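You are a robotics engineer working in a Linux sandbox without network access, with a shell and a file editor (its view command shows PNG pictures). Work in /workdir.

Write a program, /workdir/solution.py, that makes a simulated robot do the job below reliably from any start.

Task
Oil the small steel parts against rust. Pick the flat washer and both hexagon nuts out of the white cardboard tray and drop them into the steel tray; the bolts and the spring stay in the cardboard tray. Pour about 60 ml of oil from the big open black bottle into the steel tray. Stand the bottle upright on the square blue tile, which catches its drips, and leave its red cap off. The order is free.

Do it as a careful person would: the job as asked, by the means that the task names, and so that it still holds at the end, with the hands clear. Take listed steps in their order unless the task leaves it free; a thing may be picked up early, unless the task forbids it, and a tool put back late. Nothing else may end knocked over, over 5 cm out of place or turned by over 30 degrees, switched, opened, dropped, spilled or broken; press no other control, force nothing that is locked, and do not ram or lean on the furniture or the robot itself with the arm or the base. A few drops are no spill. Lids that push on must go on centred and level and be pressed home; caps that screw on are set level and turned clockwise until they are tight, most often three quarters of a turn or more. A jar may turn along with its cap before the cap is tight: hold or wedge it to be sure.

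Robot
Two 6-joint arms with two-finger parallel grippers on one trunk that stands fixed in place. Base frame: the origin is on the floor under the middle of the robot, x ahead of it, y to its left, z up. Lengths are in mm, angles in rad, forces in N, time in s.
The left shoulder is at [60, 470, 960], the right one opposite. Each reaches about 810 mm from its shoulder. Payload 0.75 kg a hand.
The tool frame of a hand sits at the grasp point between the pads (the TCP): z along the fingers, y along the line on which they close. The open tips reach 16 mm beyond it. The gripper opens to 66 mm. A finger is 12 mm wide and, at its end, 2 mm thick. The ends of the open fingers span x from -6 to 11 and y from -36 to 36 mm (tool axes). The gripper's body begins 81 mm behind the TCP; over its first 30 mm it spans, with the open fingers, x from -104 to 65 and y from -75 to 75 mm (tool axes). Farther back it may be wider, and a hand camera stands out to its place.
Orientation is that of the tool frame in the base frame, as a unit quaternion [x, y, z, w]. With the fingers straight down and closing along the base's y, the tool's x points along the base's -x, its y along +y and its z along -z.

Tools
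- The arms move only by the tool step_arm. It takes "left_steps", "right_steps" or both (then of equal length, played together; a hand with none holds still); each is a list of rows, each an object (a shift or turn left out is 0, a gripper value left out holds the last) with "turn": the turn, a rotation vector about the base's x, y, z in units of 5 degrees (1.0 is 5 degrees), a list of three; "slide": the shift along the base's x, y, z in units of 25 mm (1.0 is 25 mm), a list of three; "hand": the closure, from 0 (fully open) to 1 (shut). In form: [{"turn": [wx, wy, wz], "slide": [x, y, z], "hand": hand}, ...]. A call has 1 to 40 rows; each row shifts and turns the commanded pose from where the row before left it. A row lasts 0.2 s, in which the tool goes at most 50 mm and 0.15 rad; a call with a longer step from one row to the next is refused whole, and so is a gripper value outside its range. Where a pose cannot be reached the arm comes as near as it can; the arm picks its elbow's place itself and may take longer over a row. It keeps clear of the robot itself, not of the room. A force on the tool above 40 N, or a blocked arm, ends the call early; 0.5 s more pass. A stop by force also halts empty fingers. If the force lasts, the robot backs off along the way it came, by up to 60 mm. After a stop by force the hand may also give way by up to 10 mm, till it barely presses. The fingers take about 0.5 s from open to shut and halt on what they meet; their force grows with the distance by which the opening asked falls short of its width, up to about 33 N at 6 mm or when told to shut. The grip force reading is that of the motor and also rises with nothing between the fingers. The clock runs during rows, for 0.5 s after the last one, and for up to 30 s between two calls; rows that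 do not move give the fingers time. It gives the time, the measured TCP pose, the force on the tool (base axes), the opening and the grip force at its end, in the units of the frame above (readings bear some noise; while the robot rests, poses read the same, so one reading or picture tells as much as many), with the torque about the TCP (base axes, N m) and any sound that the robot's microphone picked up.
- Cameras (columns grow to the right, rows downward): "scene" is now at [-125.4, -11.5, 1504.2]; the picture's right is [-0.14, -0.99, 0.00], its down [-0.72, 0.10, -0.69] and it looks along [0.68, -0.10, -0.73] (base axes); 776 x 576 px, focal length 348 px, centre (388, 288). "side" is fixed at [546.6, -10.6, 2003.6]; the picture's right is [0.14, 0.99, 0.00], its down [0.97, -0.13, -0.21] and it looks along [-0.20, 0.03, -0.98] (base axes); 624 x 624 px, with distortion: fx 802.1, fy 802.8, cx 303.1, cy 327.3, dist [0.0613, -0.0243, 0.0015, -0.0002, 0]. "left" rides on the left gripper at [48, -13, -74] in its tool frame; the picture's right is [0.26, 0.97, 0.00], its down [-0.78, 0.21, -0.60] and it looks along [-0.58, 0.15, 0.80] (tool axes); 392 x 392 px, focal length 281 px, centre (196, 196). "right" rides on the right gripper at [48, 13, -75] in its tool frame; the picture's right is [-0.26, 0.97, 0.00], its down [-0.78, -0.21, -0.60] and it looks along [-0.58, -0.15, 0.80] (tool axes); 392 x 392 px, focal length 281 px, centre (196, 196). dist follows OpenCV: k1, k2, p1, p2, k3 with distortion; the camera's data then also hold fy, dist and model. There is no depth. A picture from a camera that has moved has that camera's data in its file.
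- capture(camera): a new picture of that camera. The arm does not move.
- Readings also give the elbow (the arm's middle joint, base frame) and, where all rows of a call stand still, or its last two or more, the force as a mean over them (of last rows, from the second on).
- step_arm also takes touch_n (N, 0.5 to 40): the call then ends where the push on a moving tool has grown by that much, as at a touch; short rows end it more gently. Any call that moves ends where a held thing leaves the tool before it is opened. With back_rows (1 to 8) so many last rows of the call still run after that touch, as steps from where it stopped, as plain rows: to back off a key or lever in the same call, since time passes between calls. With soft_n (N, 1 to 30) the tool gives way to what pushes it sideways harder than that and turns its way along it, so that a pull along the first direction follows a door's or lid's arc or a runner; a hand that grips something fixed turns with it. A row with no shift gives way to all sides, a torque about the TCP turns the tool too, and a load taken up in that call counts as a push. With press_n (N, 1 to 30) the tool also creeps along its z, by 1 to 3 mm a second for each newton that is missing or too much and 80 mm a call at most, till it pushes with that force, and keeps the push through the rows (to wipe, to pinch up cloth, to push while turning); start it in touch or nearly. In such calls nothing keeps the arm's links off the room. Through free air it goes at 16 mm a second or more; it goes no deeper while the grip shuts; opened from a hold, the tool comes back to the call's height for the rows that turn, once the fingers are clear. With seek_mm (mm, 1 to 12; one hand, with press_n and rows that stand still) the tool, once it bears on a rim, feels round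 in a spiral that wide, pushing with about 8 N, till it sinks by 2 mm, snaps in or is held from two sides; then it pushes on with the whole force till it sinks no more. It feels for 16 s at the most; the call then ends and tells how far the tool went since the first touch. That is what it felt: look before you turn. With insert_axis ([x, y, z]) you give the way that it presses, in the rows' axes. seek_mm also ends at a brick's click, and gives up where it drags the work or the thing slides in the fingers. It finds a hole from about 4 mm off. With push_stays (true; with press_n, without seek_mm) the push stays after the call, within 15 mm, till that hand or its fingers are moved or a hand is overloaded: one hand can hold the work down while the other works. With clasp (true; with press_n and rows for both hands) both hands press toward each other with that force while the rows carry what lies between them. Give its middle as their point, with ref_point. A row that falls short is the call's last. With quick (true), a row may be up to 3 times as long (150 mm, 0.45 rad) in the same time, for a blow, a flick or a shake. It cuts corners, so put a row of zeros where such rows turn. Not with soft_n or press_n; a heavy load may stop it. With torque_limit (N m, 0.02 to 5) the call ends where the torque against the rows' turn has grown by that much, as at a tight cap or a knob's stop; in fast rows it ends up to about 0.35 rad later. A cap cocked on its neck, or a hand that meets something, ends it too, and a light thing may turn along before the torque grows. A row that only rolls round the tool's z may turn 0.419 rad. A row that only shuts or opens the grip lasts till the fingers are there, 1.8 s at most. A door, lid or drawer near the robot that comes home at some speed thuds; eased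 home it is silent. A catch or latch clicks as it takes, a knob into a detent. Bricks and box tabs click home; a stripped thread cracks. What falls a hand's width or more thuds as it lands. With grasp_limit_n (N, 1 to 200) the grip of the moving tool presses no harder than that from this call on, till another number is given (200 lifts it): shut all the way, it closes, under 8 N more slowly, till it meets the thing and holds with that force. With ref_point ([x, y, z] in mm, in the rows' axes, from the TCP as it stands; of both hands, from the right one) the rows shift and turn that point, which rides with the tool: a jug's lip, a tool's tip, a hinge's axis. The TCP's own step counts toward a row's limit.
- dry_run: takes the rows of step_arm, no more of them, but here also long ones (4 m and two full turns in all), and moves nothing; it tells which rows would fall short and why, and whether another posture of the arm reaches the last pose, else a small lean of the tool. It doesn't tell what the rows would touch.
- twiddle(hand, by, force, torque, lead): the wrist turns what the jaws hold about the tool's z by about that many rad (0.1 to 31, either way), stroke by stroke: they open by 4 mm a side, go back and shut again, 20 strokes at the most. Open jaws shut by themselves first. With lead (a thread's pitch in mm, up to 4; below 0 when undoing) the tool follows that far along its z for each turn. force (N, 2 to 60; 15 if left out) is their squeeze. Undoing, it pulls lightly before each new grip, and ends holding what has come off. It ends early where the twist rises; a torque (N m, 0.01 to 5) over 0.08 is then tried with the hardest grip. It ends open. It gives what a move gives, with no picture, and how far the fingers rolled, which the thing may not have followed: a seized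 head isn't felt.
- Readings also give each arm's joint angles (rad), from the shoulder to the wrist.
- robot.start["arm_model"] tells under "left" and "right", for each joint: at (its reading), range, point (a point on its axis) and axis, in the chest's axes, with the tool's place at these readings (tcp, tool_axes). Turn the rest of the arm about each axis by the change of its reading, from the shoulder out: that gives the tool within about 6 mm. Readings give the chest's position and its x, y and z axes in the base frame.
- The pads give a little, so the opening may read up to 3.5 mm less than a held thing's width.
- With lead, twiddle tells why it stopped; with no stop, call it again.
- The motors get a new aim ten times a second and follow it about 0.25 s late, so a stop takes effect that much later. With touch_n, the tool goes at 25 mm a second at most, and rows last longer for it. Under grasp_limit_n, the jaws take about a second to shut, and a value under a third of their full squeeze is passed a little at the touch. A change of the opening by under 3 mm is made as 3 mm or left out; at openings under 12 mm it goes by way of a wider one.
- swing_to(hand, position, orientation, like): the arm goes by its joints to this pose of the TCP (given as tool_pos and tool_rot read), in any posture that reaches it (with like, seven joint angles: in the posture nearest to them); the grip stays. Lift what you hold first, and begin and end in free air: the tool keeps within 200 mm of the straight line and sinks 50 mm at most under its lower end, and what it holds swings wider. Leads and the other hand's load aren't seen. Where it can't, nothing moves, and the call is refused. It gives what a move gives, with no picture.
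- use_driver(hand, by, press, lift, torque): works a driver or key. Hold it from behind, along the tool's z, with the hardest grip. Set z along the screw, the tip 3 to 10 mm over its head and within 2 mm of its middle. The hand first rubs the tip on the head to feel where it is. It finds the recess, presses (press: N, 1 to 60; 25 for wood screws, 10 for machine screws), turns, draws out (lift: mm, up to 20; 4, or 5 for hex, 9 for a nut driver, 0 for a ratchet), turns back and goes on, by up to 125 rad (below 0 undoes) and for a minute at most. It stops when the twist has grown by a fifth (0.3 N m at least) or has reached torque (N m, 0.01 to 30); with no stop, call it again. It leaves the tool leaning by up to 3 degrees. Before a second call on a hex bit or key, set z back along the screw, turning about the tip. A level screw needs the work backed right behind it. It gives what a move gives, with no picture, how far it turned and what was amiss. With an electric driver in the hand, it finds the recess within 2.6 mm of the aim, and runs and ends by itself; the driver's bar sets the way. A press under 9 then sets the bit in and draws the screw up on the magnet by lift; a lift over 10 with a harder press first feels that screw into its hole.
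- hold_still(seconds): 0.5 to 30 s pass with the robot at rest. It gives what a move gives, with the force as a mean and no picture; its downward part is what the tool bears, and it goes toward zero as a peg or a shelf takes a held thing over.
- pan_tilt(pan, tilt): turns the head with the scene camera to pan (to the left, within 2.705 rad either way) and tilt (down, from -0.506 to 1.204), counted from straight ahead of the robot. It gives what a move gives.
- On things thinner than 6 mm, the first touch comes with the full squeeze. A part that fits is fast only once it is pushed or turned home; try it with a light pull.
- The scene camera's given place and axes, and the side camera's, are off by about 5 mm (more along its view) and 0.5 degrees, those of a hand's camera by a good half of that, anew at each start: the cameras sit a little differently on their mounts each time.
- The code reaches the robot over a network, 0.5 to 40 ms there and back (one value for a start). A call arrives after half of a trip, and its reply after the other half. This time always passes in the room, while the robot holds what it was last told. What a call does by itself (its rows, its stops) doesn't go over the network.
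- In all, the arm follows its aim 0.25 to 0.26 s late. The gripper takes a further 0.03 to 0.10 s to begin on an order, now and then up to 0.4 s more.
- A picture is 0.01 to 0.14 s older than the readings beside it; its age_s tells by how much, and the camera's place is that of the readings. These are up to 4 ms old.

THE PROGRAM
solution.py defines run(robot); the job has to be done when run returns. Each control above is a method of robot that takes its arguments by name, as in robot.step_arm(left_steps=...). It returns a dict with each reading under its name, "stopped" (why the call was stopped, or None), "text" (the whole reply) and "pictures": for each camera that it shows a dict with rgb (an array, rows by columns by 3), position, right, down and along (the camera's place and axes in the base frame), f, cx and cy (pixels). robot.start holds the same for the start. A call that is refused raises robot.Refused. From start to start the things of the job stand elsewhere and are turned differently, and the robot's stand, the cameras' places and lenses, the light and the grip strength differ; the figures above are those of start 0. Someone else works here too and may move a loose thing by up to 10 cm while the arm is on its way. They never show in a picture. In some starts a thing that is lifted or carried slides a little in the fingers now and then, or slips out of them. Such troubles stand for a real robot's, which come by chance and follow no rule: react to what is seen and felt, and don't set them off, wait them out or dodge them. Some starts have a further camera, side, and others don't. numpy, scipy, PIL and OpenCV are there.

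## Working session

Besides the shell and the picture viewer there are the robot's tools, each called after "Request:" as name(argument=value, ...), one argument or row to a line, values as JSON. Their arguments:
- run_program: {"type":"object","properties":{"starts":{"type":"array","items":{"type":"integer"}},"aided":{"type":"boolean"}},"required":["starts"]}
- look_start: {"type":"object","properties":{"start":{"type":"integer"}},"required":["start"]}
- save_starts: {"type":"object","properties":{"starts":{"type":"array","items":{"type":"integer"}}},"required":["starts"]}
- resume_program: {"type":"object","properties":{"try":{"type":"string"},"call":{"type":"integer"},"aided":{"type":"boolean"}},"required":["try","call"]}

Start 0 reads:
clock: 0.0
left_tool_pos: [289.0, 206.4, 1202.0]
left_tool_rot: [0.0, 1.0, 0.005, -0.004]
left_force: [0.0, -0.6, 0.4]
left_torque: [0.01, 0.02, 0.02]
left_gripper_width: 66.1
left_finger_force: 0.1
left_joint angles: [0.855, 0.108, 0.0, 0.941, 0.0, 2.105, 0.855]
left_elbow: [120.0, 401.1, 1252.0]
right_tool_pos: [300.0, -470.0, 1157.5]
right_tool_rot: [0.001, 1.0, -0.001, -0.004]
right_force: [0.3, 0.2, 0.4]
right_torque: [-0.02, -0.02, -0.03]
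right_gripper_width: 66.1
right_finger_force: 0.0
right_joint angles: [0.002, -0.337, 0.0, 1.588, -0.002, 1.899, 0.002]
right_elbow: [17.1, -470.0, 1262.9]
chest position: [0.1, -0.0, 960.0]
chest axes: [[1.0, 0.0, 0.0], [0.0, 1.0, 0.0], [0.0, 0.0, 1.0]]
head pan, tilt: [-0.14, 0.813]
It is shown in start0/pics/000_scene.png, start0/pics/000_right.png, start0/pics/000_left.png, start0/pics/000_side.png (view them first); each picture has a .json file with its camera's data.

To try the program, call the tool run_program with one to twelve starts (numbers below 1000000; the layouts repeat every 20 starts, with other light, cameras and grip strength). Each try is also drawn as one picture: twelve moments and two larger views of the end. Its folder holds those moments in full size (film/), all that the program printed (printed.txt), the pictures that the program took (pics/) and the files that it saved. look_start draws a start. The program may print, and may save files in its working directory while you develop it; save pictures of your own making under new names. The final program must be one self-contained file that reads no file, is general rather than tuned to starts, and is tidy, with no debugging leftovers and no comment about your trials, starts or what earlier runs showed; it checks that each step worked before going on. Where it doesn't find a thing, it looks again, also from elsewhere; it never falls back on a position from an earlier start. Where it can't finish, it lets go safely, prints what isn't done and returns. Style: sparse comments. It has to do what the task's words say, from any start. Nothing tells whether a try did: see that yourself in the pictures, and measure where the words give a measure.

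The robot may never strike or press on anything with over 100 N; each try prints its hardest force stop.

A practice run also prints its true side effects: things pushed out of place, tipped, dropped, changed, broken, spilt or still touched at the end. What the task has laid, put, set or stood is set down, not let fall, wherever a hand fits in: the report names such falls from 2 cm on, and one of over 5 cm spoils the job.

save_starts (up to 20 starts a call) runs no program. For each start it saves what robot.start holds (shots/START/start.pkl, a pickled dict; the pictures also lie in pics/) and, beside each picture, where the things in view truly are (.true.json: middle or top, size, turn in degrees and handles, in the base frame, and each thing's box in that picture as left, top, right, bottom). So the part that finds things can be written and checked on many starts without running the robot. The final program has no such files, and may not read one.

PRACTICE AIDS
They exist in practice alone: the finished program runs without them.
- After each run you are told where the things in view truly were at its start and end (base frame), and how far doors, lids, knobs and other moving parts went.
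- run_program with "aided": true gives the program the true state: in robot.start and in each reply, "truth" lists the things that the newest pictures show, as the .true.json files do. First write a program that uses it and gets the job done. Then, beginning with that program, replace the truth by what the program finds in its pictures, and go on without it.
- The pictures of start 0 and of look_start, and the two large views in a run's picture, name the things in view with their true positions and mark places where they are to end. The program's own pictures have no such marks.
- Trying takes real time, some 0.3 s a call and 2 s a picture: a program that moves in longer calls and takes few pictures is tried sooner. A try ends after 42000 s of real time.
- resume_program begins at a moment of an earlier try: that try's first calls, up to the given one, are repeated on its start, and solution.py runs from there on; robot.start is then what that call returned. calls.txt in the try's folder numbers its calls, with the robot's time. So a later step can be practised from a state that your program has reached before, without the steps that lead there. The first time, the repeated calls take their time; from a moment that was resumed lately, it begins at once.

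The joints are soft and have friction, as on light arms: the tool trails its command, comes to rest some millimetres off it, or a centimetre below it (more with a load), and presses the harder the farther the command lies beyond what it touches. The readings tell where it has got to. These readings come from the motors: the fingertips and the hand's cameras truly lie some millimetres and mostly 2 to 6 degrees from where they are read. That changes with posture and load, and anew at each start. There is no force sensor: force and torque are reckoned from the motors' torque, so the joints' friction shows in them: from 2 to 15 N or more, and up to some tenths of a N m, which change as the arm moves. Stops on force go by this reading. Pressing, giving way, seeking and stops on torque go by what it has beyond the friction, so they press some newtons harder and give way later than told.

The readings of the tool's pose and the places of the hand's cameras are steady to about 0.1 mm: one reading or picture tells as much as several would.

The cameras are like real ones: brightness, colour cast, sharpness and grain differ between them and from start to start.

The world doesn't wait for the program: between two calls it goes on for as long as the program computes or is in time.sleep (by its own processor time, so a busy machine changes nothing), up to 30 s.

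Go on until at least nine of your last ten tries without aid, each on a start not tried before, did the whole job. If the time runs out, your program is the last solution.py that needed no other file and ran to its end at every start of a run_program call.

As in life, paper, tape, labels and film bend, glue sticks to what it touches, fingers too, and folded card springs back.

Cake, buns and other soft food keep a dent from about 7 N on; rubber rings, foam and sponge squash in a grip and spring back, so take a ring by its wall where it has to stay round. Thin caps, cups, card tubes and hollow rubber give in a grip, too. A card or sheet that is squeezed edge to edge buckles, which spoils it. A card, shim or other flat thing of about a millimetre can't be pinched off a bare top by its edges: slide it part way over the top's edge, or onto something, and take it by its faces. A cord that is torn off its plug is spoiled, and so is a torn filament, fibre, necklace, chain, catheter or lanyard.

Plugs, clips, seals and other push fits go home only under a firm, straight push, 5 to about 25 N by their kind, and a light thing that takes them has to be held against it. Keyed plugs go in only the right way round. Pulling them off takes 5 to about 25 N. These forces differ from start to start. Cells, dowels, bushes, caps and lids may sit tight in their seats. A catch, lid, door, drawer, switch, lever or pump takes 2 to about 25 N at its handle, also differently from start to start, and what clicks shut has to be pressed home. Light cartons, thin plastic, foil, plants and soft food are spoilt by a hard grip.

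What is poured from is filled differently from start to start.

```bash
cd /workdir; ls -laR . | head -50; cat start0/pics/*.json; nproc; free -g; python3 -V; python3 -c "import cv2, scipy, numpy; print(cv2.__version__, scipy.__version__, numpy.__version__)"; pip list 2>/dev/null
```

```text
.:
total 16
drwxr-xr-x  4 agent agent 4096 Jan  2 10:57 .
drwxr-xr-x 22 root  root  4096 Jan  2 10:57 ..
drwxr-xr-x  2 agent agent 4096 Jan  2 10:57 pics
drwxr-xr-x  3 agent agent 4096 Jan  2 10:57 start0

./pics:
total 8
drwxr-xr-x 2 agent agent 4096 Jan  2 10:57 .
drwxr-xr-x 4 agent agent 4096 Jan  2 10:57 ..

./start0:
total 12
drwxr-xr-x 3 agent agent 4096 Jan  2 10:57 .
drwxr-xr-x 4 agent agent 4096 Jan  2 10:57 ..
drwxr-xr-x 2 agent agent 4096 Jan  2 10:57 pics

./start0/pics:
total 1560
drwxr-xr-x 2 agent agent   4096 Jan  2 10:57 .
drwxr-xr-x 3 agent agent   4096 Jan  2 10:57 ..
-rw-r--r-- 1 agent agent    195 Jan  1  1970 000_left.json
-rw-r--r-- 1 agent agent 261764 Jan  1  1970 000_left.png
-rw-r--r-- 1 agent agent    198 Jan  1  1970 000_right.json
-rw-r--r-- 1 agent agent 194409 Jan  1  1970 000_right.png
-rw-r--r-- 1 agent agent    196 Jan  1  1970 000_scene.json
-rw-r--r-- 1 agent agent 668500 Jan  1  1970 000_scene.png
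-rw-r--r-- 1 agent agent    274 Jan  1  1970 000_side.json
-rw-r--r-- 1 agent agent 438293 Jan  1  1970 000_side.png
{"position": [242.2, 193.0, 1275.7], "right": [-0.2544, 0.9671, 0.0103], "down": [0.782, 0.1994, 0.5906], "along": [0.5691, 0.1583, -0.8069], "f": 281.3, "cx": 196.0, "cy": 196.0, "age_s": 0.026}{"position": [251.3, -458.1, 1231.2], "right": [0.2587, 0.966, -0.0046], "down": [0.7819, -0.2065, 0.5882], "along": [0.5672, -0.1557, -0.8087], "f": 281.3, "cx": 196.0, "cy": 196.0, "age_s": 0.022}{"position": [-125.4, -11.5, 1504.2], "right": [-0.1397, -0.9902, 0.0], "down": [-0.7199, 0.1016, -0.6866], "along": [0.6799, -0.0959, -0.727], "f": 347.7, "cx": 388.0, "cy": 288.0, "age_s": 0.05}{"position": [546.6, -10.6, 2003.6], "right": [0.1375, 0.9905, 0.0], "down": [0.9691, -0.1345, -0.2067], "along": [-0.2047, 0.0284, -0.9784], "f": 802.1, "cx": 303.1, "cy": 327.3, "fy": 802.8, "dist": [0.0613, -0.0243, 0.0015, -0.0002, 0], "model": "radial", "age_s": 0.044}2
               total        used        free      shared  buff/cache   available
Mem:               3           0           3           0           0           3
Swap:              0           0           0
Python 3.13.15
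4.12.0 1.16.1 2.3.5
```

View /workdir/start0/pics/000_scene.png

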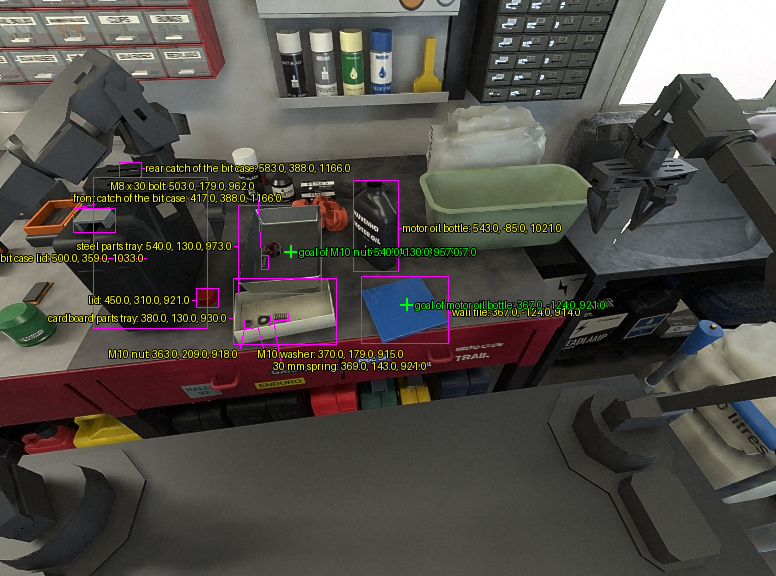

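View /workdir/start0/pics/000_side.png

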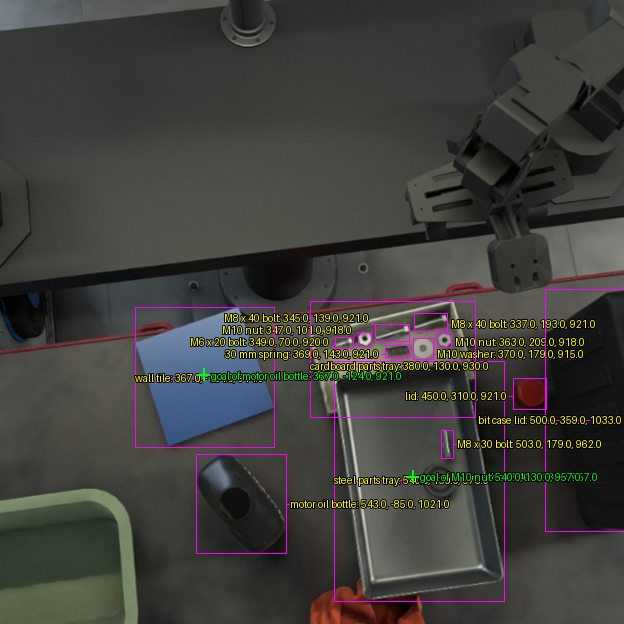

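View /workdir/start0/pics/000_left.png

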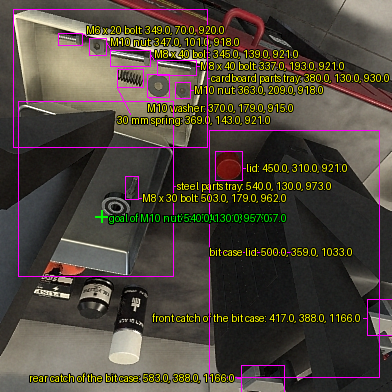

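View /workdir/start0/pics/000_right.png

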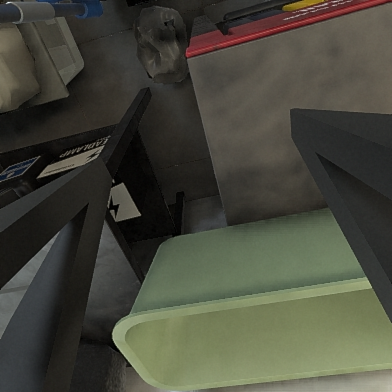

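Request:
save_starts(
  starts=[0,1,2,3,4,5,6,7,8,9,10,11,12,13,14,15,16,17,18,19],
)

```text
shots/0: start.pkl, pics/000_scene.true.json, pics/000_right.true.json, pics/000_left.true.json, pics/000_side.true.json
shots/1: start.pkl, pics/000_scene.true.json, pics/000_right.true.json, pics/000_left.true.json, pics/000_side.true.json
shots/2: start.pkl, pics/000_scene.true.json, pics/000_right.true.json, pics/000_left.true.json, pics/000_side.true.json
shots/3: start.pkl, pics/000_scene.true.json, pics/000_right.true.json, pics/000_left.true.json, pics/000_side.true.json
shots/4: start.pkl, pics/000_scene.true.json, pics/000_right.true.json, pics/000_left.true.json, pics/000_side.true.json
shots/5: start.pkl, pics/000_scene.true.json, pics/000_right.true.json, pics/000_left.true.json, pics/000_side.true.json
shots/6: start.pkl, pics/000_scene.true.json, pics/000_right.true.json, pics/000_left.true.json, pics/000_side.true.json
shots/7: start.pkl, pics/000_scene.true.json, pics/000_right.true.json, pics/000_left.true.json, pics/000_side.true.json
shots/8: start.pkl, pics/000_scene.true.json, pics/000_right.true.json, pics/000_left.true.json, pics/000_side.true.json
shots/9: start.pkl, pics/000_scene.true.json, pics/000_right.true.json, pics/000_left.true.json, pics/000_side.true.json
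shots/10: start.pkl, pics/000_scene.true.json, pics/000_right.true.json, pics/000_left.true.json, pics/000_side.true.json
shots/11: start.pkl, pics/000_scene.true.json, pics/000_right.true.json, pics/000_left.true.json, pics/000_side.true.json
shots/12: start.pkl, pics/000_scene.true.json, pics/000_right.true.json, pics/000_left.true.json, pics/000_side.true.json
shots/13: start.pkl, pics/000_scene.true.json, pics/000_right.true.json, pics/000_left.true.json, pics/000_side.true.json
shots/14: start.pkl, pics/000_scene.true.json, pics/000_right.true.json, pics/000_left.true.json, pics/000_side.true.json
shots/15: start.pkl, pics/000_scene.true.json, pics/000_right.true.json, pics/000_left.true.json, pics/000_side.true.json
shots/16: start.pkl, pics/000_scene.true.json, pics/000_right.true.json, pics/000_left.true.json, pics/000_side.true.json
shots/17: start.pkl, pics/000_scene.true.json, pics/000_right.true.json, pics/000_left.true.json, pics/000_side.true.json
shots/18: start.pkl, pics/000_scene.true.json, pics/000_right.true.json, pics/000_left.true.json, pics/000_side.true.json
shots/19: start.pkl, pics/000_scene.true.json, pics/000_right.true.json, pics/000_left.true.json, pics/000_side.true.json
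```

```bash
cd /workdir; ls shots/0 shots/0/pics; python3 -c "
import pickle,json
s=pickle.load(open('shots/0/start.pkl','rb'))
for k,v in s.items():
    if k=='pictures':
        for c,p in v.items(): print(c,{a:(b if a!='rgb' else b.shape) for a,b in p.items()})
    else: print(k,':',v)
"; cat shots/0/pics/000_scene.true.json; echo; cat shots/0/pics/000_side.true.json
```

```text
shots/0:
pics
start.pkl

shots/0/pics:
000_left.json
000_left.png
000_left.true.json
000_right.json
000_right.png
000_right.true.json
000_scene.json
000_scene.png
000_scene.true.json
000_side.json
000_side.png
000_side.true.json
stopped : None
text : clock: 0.0
left_tool_pos: [289.0, 206.4, 1202.0]
left_tool_rot: [0.0, 1.0, 0.005, -0.004]
left_force: [0.0, -0.6, 0.4]
left_torque: [0.01, 0.02, 0.02]
left_gripper_width: 66.1
left_finger_force: 0.1
left_joint angles: [0.855, 0.108, 0.0, 0.941, 0.0, 2.105, 0.855]
left_elbow: [120.0, 401.1, 1252.0]
right_tool_pos: [300.0, -470.0, 1157.5]
right_tool_rot: [0.001, 1.0, -0.001, -0.004]
right_force: [0.3, 0.2, 0.4]
right_torque: [-0.02, -0.02, -0.03]
right_gripper_width: 66.1
right_finger_force: 0.0
right_joint angles: [0.002, -0.337, 0.0, 1.588, -0.002, 1.899, 0.002]
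right_elbow: [17.1, -470.0, 1262.9]
chest position: [0.1, -0.0, 960.0]
chest axes: [[1.0, 0.0, 0.0], [0.0, 1.0, 0.0], [0.0, 0.0, 1.0]]
head pan, tilt: [-0.14, 0.813]
clock : 0.0
left_tool_pos : [289.0, 206.4, 1202.0]
left_tool_rot : [0.0, 1.0, 0.005, -0.004]
left_force : [0.0, -0.6, 0.4]
left_torque : [0.01, 0.02, 0.02]
left_gripper_width : 66.1
left_finger_force : 0.1
left_joint angles : [0.855, 0.108, 0.0, 0.941, 0.0, 2.105, 0.855]
left_elbow : [120.0, 401.1, 1252.0]
right_tool_pos : [300.0, -470.0, 1157.5]
right_tool_rot : [0.001, 1.0, -0.001, -0.004]
right_force : [0.3, 0.2, 0.4]
right_torque : [-0.02, -0.02, -0.03]
right_gripper_width : 66.1
right_finger_force : 0.0
right_joint angles : [0.002, -0.337, 0.0, 1.588, -0.002, 1.899, 0.002]
right_elbow : [17.1, -470.0, 1262.9]
chest position : [0.1, -0.0, 960.0]
chest axes : [[1.0, 0.0, 0.0], [0.0, 1.0, 0.0], [0.0, 0.0, 1.0]]
head pan, tilt : [-0.14, 0.813]
scene {'position': array([-125.4,  -11.5, 1504.2]), 'right': array([-0.1397, -0.9902,  0.    ]), 'down': array([-0.7199,  0.1016, -0.6866]), 'along': array([ 0.6799, -0.0959, -0.727 ]), 'f': 347.7, 'cx': 388.0, 'cy': 288.0, 'age_s': 0.05, 'rgb': (576, 776, 3)}
right {'position': array([ 251.3, -458.1, 1231.2]), 'right': array([ 0.2587,  0.966 , -0.0046]), 'down': array([ 0.7819, -0.2065,  0.5882]), 'along': array([ 0.5672, -0.1557, -0.8087]), 'f': 281.3, 'cx': 196.0, 'cy': 196.0, 'age_s': 0.022, 'rgb': (392, 392, 3)}
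left {'position': array([ 242.2,  193. , 1275.7]), 'right': array([-0.2544,  0.9671,  0.0103]), 'down': array([0.782 , 0.1994, 0.5906]), 'along': array([ 0.5691,  0.1583, -0.8069]), 'f': 281.3, 'cx': 196.0, 'cy': 196.0, 'age_s': 0.026, 'rgb': (392, 392, 3)}
side {'position': array([ 546.6,  -10.6, 2003.6]), 'right': array([0.1375, 0.9905, 0.    ]), 'down': array([ 0.9691, -0.1345, -0.2067]), 'along': array([-0.2047,  0.0284, -0.9784]), 'f': 802.1, 'cx': 303.1, 'cy': 327.3, 'fy': 802.8, 'dist': array([ 0.0613, -0.0243,  0.0015, -0.0002,  0.    ]), 'model': 'radial', 'age_s': 0.044, 'rgb': (624, 624, 3)}
arm_model : {'left': {'at': [0.85539, 0.10734, 0.0, 0.94056, 0.00052, 2.10557, 0.85434], 'range': [[-3.05433, 3.05433], [-1.81514, 1.22173], [0.0, 0.0], [0.03491, 3.10669], [-3.05433, 3.05433], [-1.8326, 2.19911], [-3.05433, 3.05433]], 'point': [[60.0, 470.0, -48.0], [60.0, 470.0, 0.0], [60.0, 470.0, 0.0], [119.9, 401.0, 291.9], [233.6, 270.2, 391.8], [290.4, 204.8, 441.7], [289.5, 205.7, 337.0]], 'axis': [[0.0, 0.0, -1.0], [0.7549, 0.6559, 0.0], [0.0, 0.0, 0.0], [0.7549, 0.6559, 0.0], [-0.5682, 0.654, -0.4994], [0.755, 0.6557, -0.0005], [0.0081, -0.0086, 0.9999]], 'slides': [False, False, False, False, False, False, False], 'tcp': [288.9, 206.5, 242.0], 'tool_axes': [[-1.0, 0.0005, 0.0073], [0.0006, 1.0, 0.0086], [-0.0073, 0.0086, -0.9999]]}, 'right': {'at': [0.00105, -0.3365, 0.0, 1.58808, -0.00122, 1.89962, 0.0014], 'range': [[-3.05433, 3.05433], [-1.81514, 1.22173], [0.0, 0.0], [0.03491, 3.10669], [-3.05433, 3.05433], [-1.8326, 2.19911], [-3.05433, 3.05433]], 'point': [[60.0, -470.0, -48.1], [60.0, -470.0, 0.0], [60.0, -470.0, 0.0], [17.1, -470.0, 302.8], [207.0, -469.8, 365.6], [302.0, -469.7, 397.0], [301.0, -469.9, 292.2]], 'axis': [[0.0, 0.0, 1.0], [-0.0011, 1.0, 0.0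], [0.0, 0.0, 0.0], [-0.0011, 1.0, 0.0], [0.9495, 0.001, 0.3139], [-0.0007, 1.0, -0.0012], [-0.0096, -0.0012, -1.0]], 'slides': [False, False, False, False, False, False, False], 'tcp': [300.1, -470.0, 197.3], 'tool_axes': [[-1.0, 0.0015, 0.0088], [0.0015, 1.0, -0.0012], [-0.0088, -0.0012, -1.0]]}}
{"time_s": 0.0, "things": [{"name": "M10 washer", "centre": [370.0, 179.0, 915.0], "size": [28.0, 28.0, 2.0], "yaw": -83.0, "tilt": 0, "foot_top_z": [914.0, 916.0], "box": [257, 315, 270, 325]}, {"name": "steel parts tray", "centre": [540.0, 130.0, 973.0], "size": [270.0, 170.0, 45.0], "yaw": 180.0, "tilt": 0, "foot_top_z": [950.0, 996.0], "box": [238, 205, 321, 293]}, {"name": "M10 nut", "centre": [347.0, 101.0, 918.0], "size": [19.0, 16.0, 8.0], "yaw": -85.0, "tilt": 0, "foot_top_z": [914.0, 922.0]}, {"name": "M10 nut", "centre": [363.0, 209.0, 918.0], "size": [19.0, 16.0, 8.0], "yaw": -86.0, "tilt": 0, "foot_top_z": [914.0, 922.0], "box": [244, 319, 253, 328]}, {"name": "motor oil bottle", "centre": [543.0, -85.0, 1021.0], "size": [117.0, 58.0, 223.0], "yaw": -148.0, "tilt": 0, "foot_top_z": [910.0, 1133.0], "box": [353, 180, 398, 271]}, {"name": "wall tile", "centre": [367.0, -124.0, 914.0], "size": [150.0, 150.0, 8.0], "yaw": 12.0, "tilt": 0, "foot_top_z": [910.0, 918.0], "box": [361, 276, 448, 343]}, {"name": "front catch of the bit case", "centre": [417.0, 388.0, 1166.0], "handles": [[417.0, 371.0, 1168.0]], "moves": "turns", "axis": [-1.0, 0.0, 0.0], "pivot": [417.0, 414.0, 1158.0], "now": -0.0, "shut_open": [0.0, 80.0], "box": [73, 208, 115, 232]}, {"name": "M8 x 40 bolt", "centre": [337.0, 193.0, 921.0], "size": [45.0, 13.0, 15.0], "yaw": -80.0, "tilt": 0, "foot_top_z": [914.0, 929.0]}, {"name": "M8 x 40 bolt", "centre": [345.0, 139.0, 921.0], "size": [45.0, 13.0, 15.0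], "yaw": -80.0, "tilt": 0, "foot_top_z": [914.0, 929.0]}, {"name": "30 mm spring", "centre": [369.0, 143.0, 921.0], "size": [30.0, 14.0, 14.0], "yaw": -88.0, "tilt": 0, "foot_top_z": [914.0, 928.0], "box": [273, 313, 288, 320]}, {"name": "cardboard parts tray", "centre": [380.0, 130.0, 930.0], "size": [200.0, 110.0, 40.0], "yaw": -84.0, "tilt": 0, "foot_top_z": [910.0, 950.0], "box": [233, 278, 336, 344]}, {"name": "bit case lid", "centre": [500.0, 359.0, 1033.0], "handles": [[500.0, 355.0, 1150.0]], "moves": "turns", "axis": [1.0, 0.0, 0.0], "pivot": [500.0, 345.0, 912.0], "now": -0.0, "shut_open": [0.0, 88.0], "box": [93, 177, 207, 328]}, {"name": "M6 x 20 bolt", "centre": [349.0, 70.0, 920.0], "size": [24.0, 10.0, 11.0], "yaw": -81.0, "tilt": 0, "foot_top_z": [914.0, 925.0]}, {"name": "M8 x 30 bolt", "centre": [503.0, 179.0, 962.0], "size": [35.0, 13.0, 15.0], "yaw": 177.0, "tilt": 0, "foot_top_z": [954.0, 969.0], "box": [261, 255, 268, 269]}, {"name": "lid", "centre": [450.0, 310.0, 921.0], "size": [40.0, 40.0, 22.0], "yaw": -180.0, "tilt": 0, "foot_top_z": [910.0, 932.0], "box": [196, 288, 218, 307]}, {"name": "rear catch of the bit case", "centre": [583.0, 388.0, 1166.0], "handles": [[583.0, 371.0, 1168.0]], "moves": "turns", "axis": [-1.0, 0.0, 0.0], "pivot": [583.0, 414.0, 1158.0], "now": -0.0, "shut_open": [0.0, 80.0], "box": [119, 162, 141, 177]}]}
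{"time_s": 0.0, "things": [{"name": "M10 washer", "centre": [370.0, 179.0, 915.0], "size": [28.0, 28.0, 2.0], "yaw": -83.0, "tilt": 0, "foot_top_z": [914.0, 916.0], "box": [413, 338, 433, 359]}, {"name": "steel parts tray", "centre": [540.0, 130.0, 973.0], "size": [270.0, 170.0, 45.0], "yaw": 180.0, "tilt": 0, "foot_top_z": [950.0, 996.0], "box": [334, 361, 504, 601]}, {"name": "M10 nut", "centre": [347.0, 101.0, 918.0], "size": [19.0, 16.0, 8.0], "yaw": -85.0, "tilt": 0, "foot_top_z": [914.0, 922.0], "box": [358, 332, 371, 346]}, {"name": "M10 nut", "centre": [363.0, 209.0, 918.0], "size": [19.0, 16.0, 8.0], "yaw": -86.0, "tilt": 0, "foot_top_z": [914.0, 922.0], "box": [437, 333, 451, 347]}, {"name": "motor oil bottle", "centre": [543.0, -85.0, 1021.0], "size": [117.0, 58.0, 223.0], "yaw": -148.0, "tilt": 0, "foot_top_z": [910.0, 1133.0], "box": [196, 454, 286, 553]}, {"name": "wall tile", "centre": [367.0, -124.0, 914.0], "size": [150.0, 150.0, 8.0], "yaw": 12.0, "tilt": 0, "foot_top_z": [910.0, 918.0], "box": [135, 307, 274, 447]}, {"name": "front catch of the bit case", "centre": [417.0, 388.0, 1166.0], "handles": [[417.0, 371.0, 1168.0]], "moves": "turns", "axis": [-1.0, 0.0, 0.0], "pivot": [417.0, 414.0, 1158.0], "now": -0.0, "shut_open": [0.0, 80.0]}, {"name": "M8 x 40 bolt", "centre": [337.0, 193.0, 921.0], "size": [45.0, 13.0, 15.0], "yaw": -80.0, "tilt": 0, "foot_top_z": [914.0, 929.0], "box": [414, 313, 447, 331]}, {"name": "M8 x 40 bolt", "centre": [345.0, 139.0, 921.0], "size": [45.0, 13.0, 15.0], "yaw": -80.0, "tilt": 0, "foot_top_z": [914.0, 929.0], "box": [375, 324, 409, 341]}, {"name": "30 mm spring", "centre": [369.0, 143.0, 921.0], "size": [30.0, 14.0, 14.0], "yaw": -88.0, "tilt": 0, "foot_top_z": [914.0, 928.0], "box": [385, 345, 409, 357]}, {"name":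 "cardboard parts tray", "centre": [380.0, 130.0, 930.0], "size": [200.0, 110.0, 40.0], "yaw": -84.0, "tilt": 0, "foot_top_z": [910.0, 950.0], "box": [310, 301, 475, 417]}, {"name": "bit case lid", "centre": [500.0, 359.0, 1033.0], "handles": [[500.0, 355.0, 1150.0]], "moves": "turns", "axis": [1.0, 0.0, 0.0], "pivot": [500.0, 345.0, 912.0], "now": -0.0, "shut_open": [0.0, 88.0], "box": [545, 289, 633, 531]}, {"name": "M6 x 20 bolt", "centre": [349.0, 70.0, 920.0], "size": [24.0, 10.0, 11.0], "yaw": -81.0, "tilt": 0, "foot_top_z": [914.0, 925.0], "box": [335, 337, 353, 348]}, {"name": "M8 x 30 bolt", "centre": [503.0, 179.0, 962.0], "size": [35.0, 13.0, 15.0], "yaw": 177.0, "tilt": 0, "foot_top_z": [954.0, 969.0], "box": [441, 430, 453, 458]}, {"name": "lid", "centre": [450.0, 310.0, 921.0], "size": [40.0, 40.0, 22.0], "yaw": -180.0, "tilt": 0, "foot_top_z": [910.0, 932.0], "box": [513, 378, 546, 409]}, {"name": "rear catch of the bit case", "centre": [583.0, 388.0, 1166.0], "handles": [[583.0, 371.0, 1168.0]], "moves": "turns", "axis": [-1.0, 0.0, 0.0], "pivot": [583.0, 414.0, 1158.0], "now": -0.0, "shut_open": [0.0, 80.0]}]}
```

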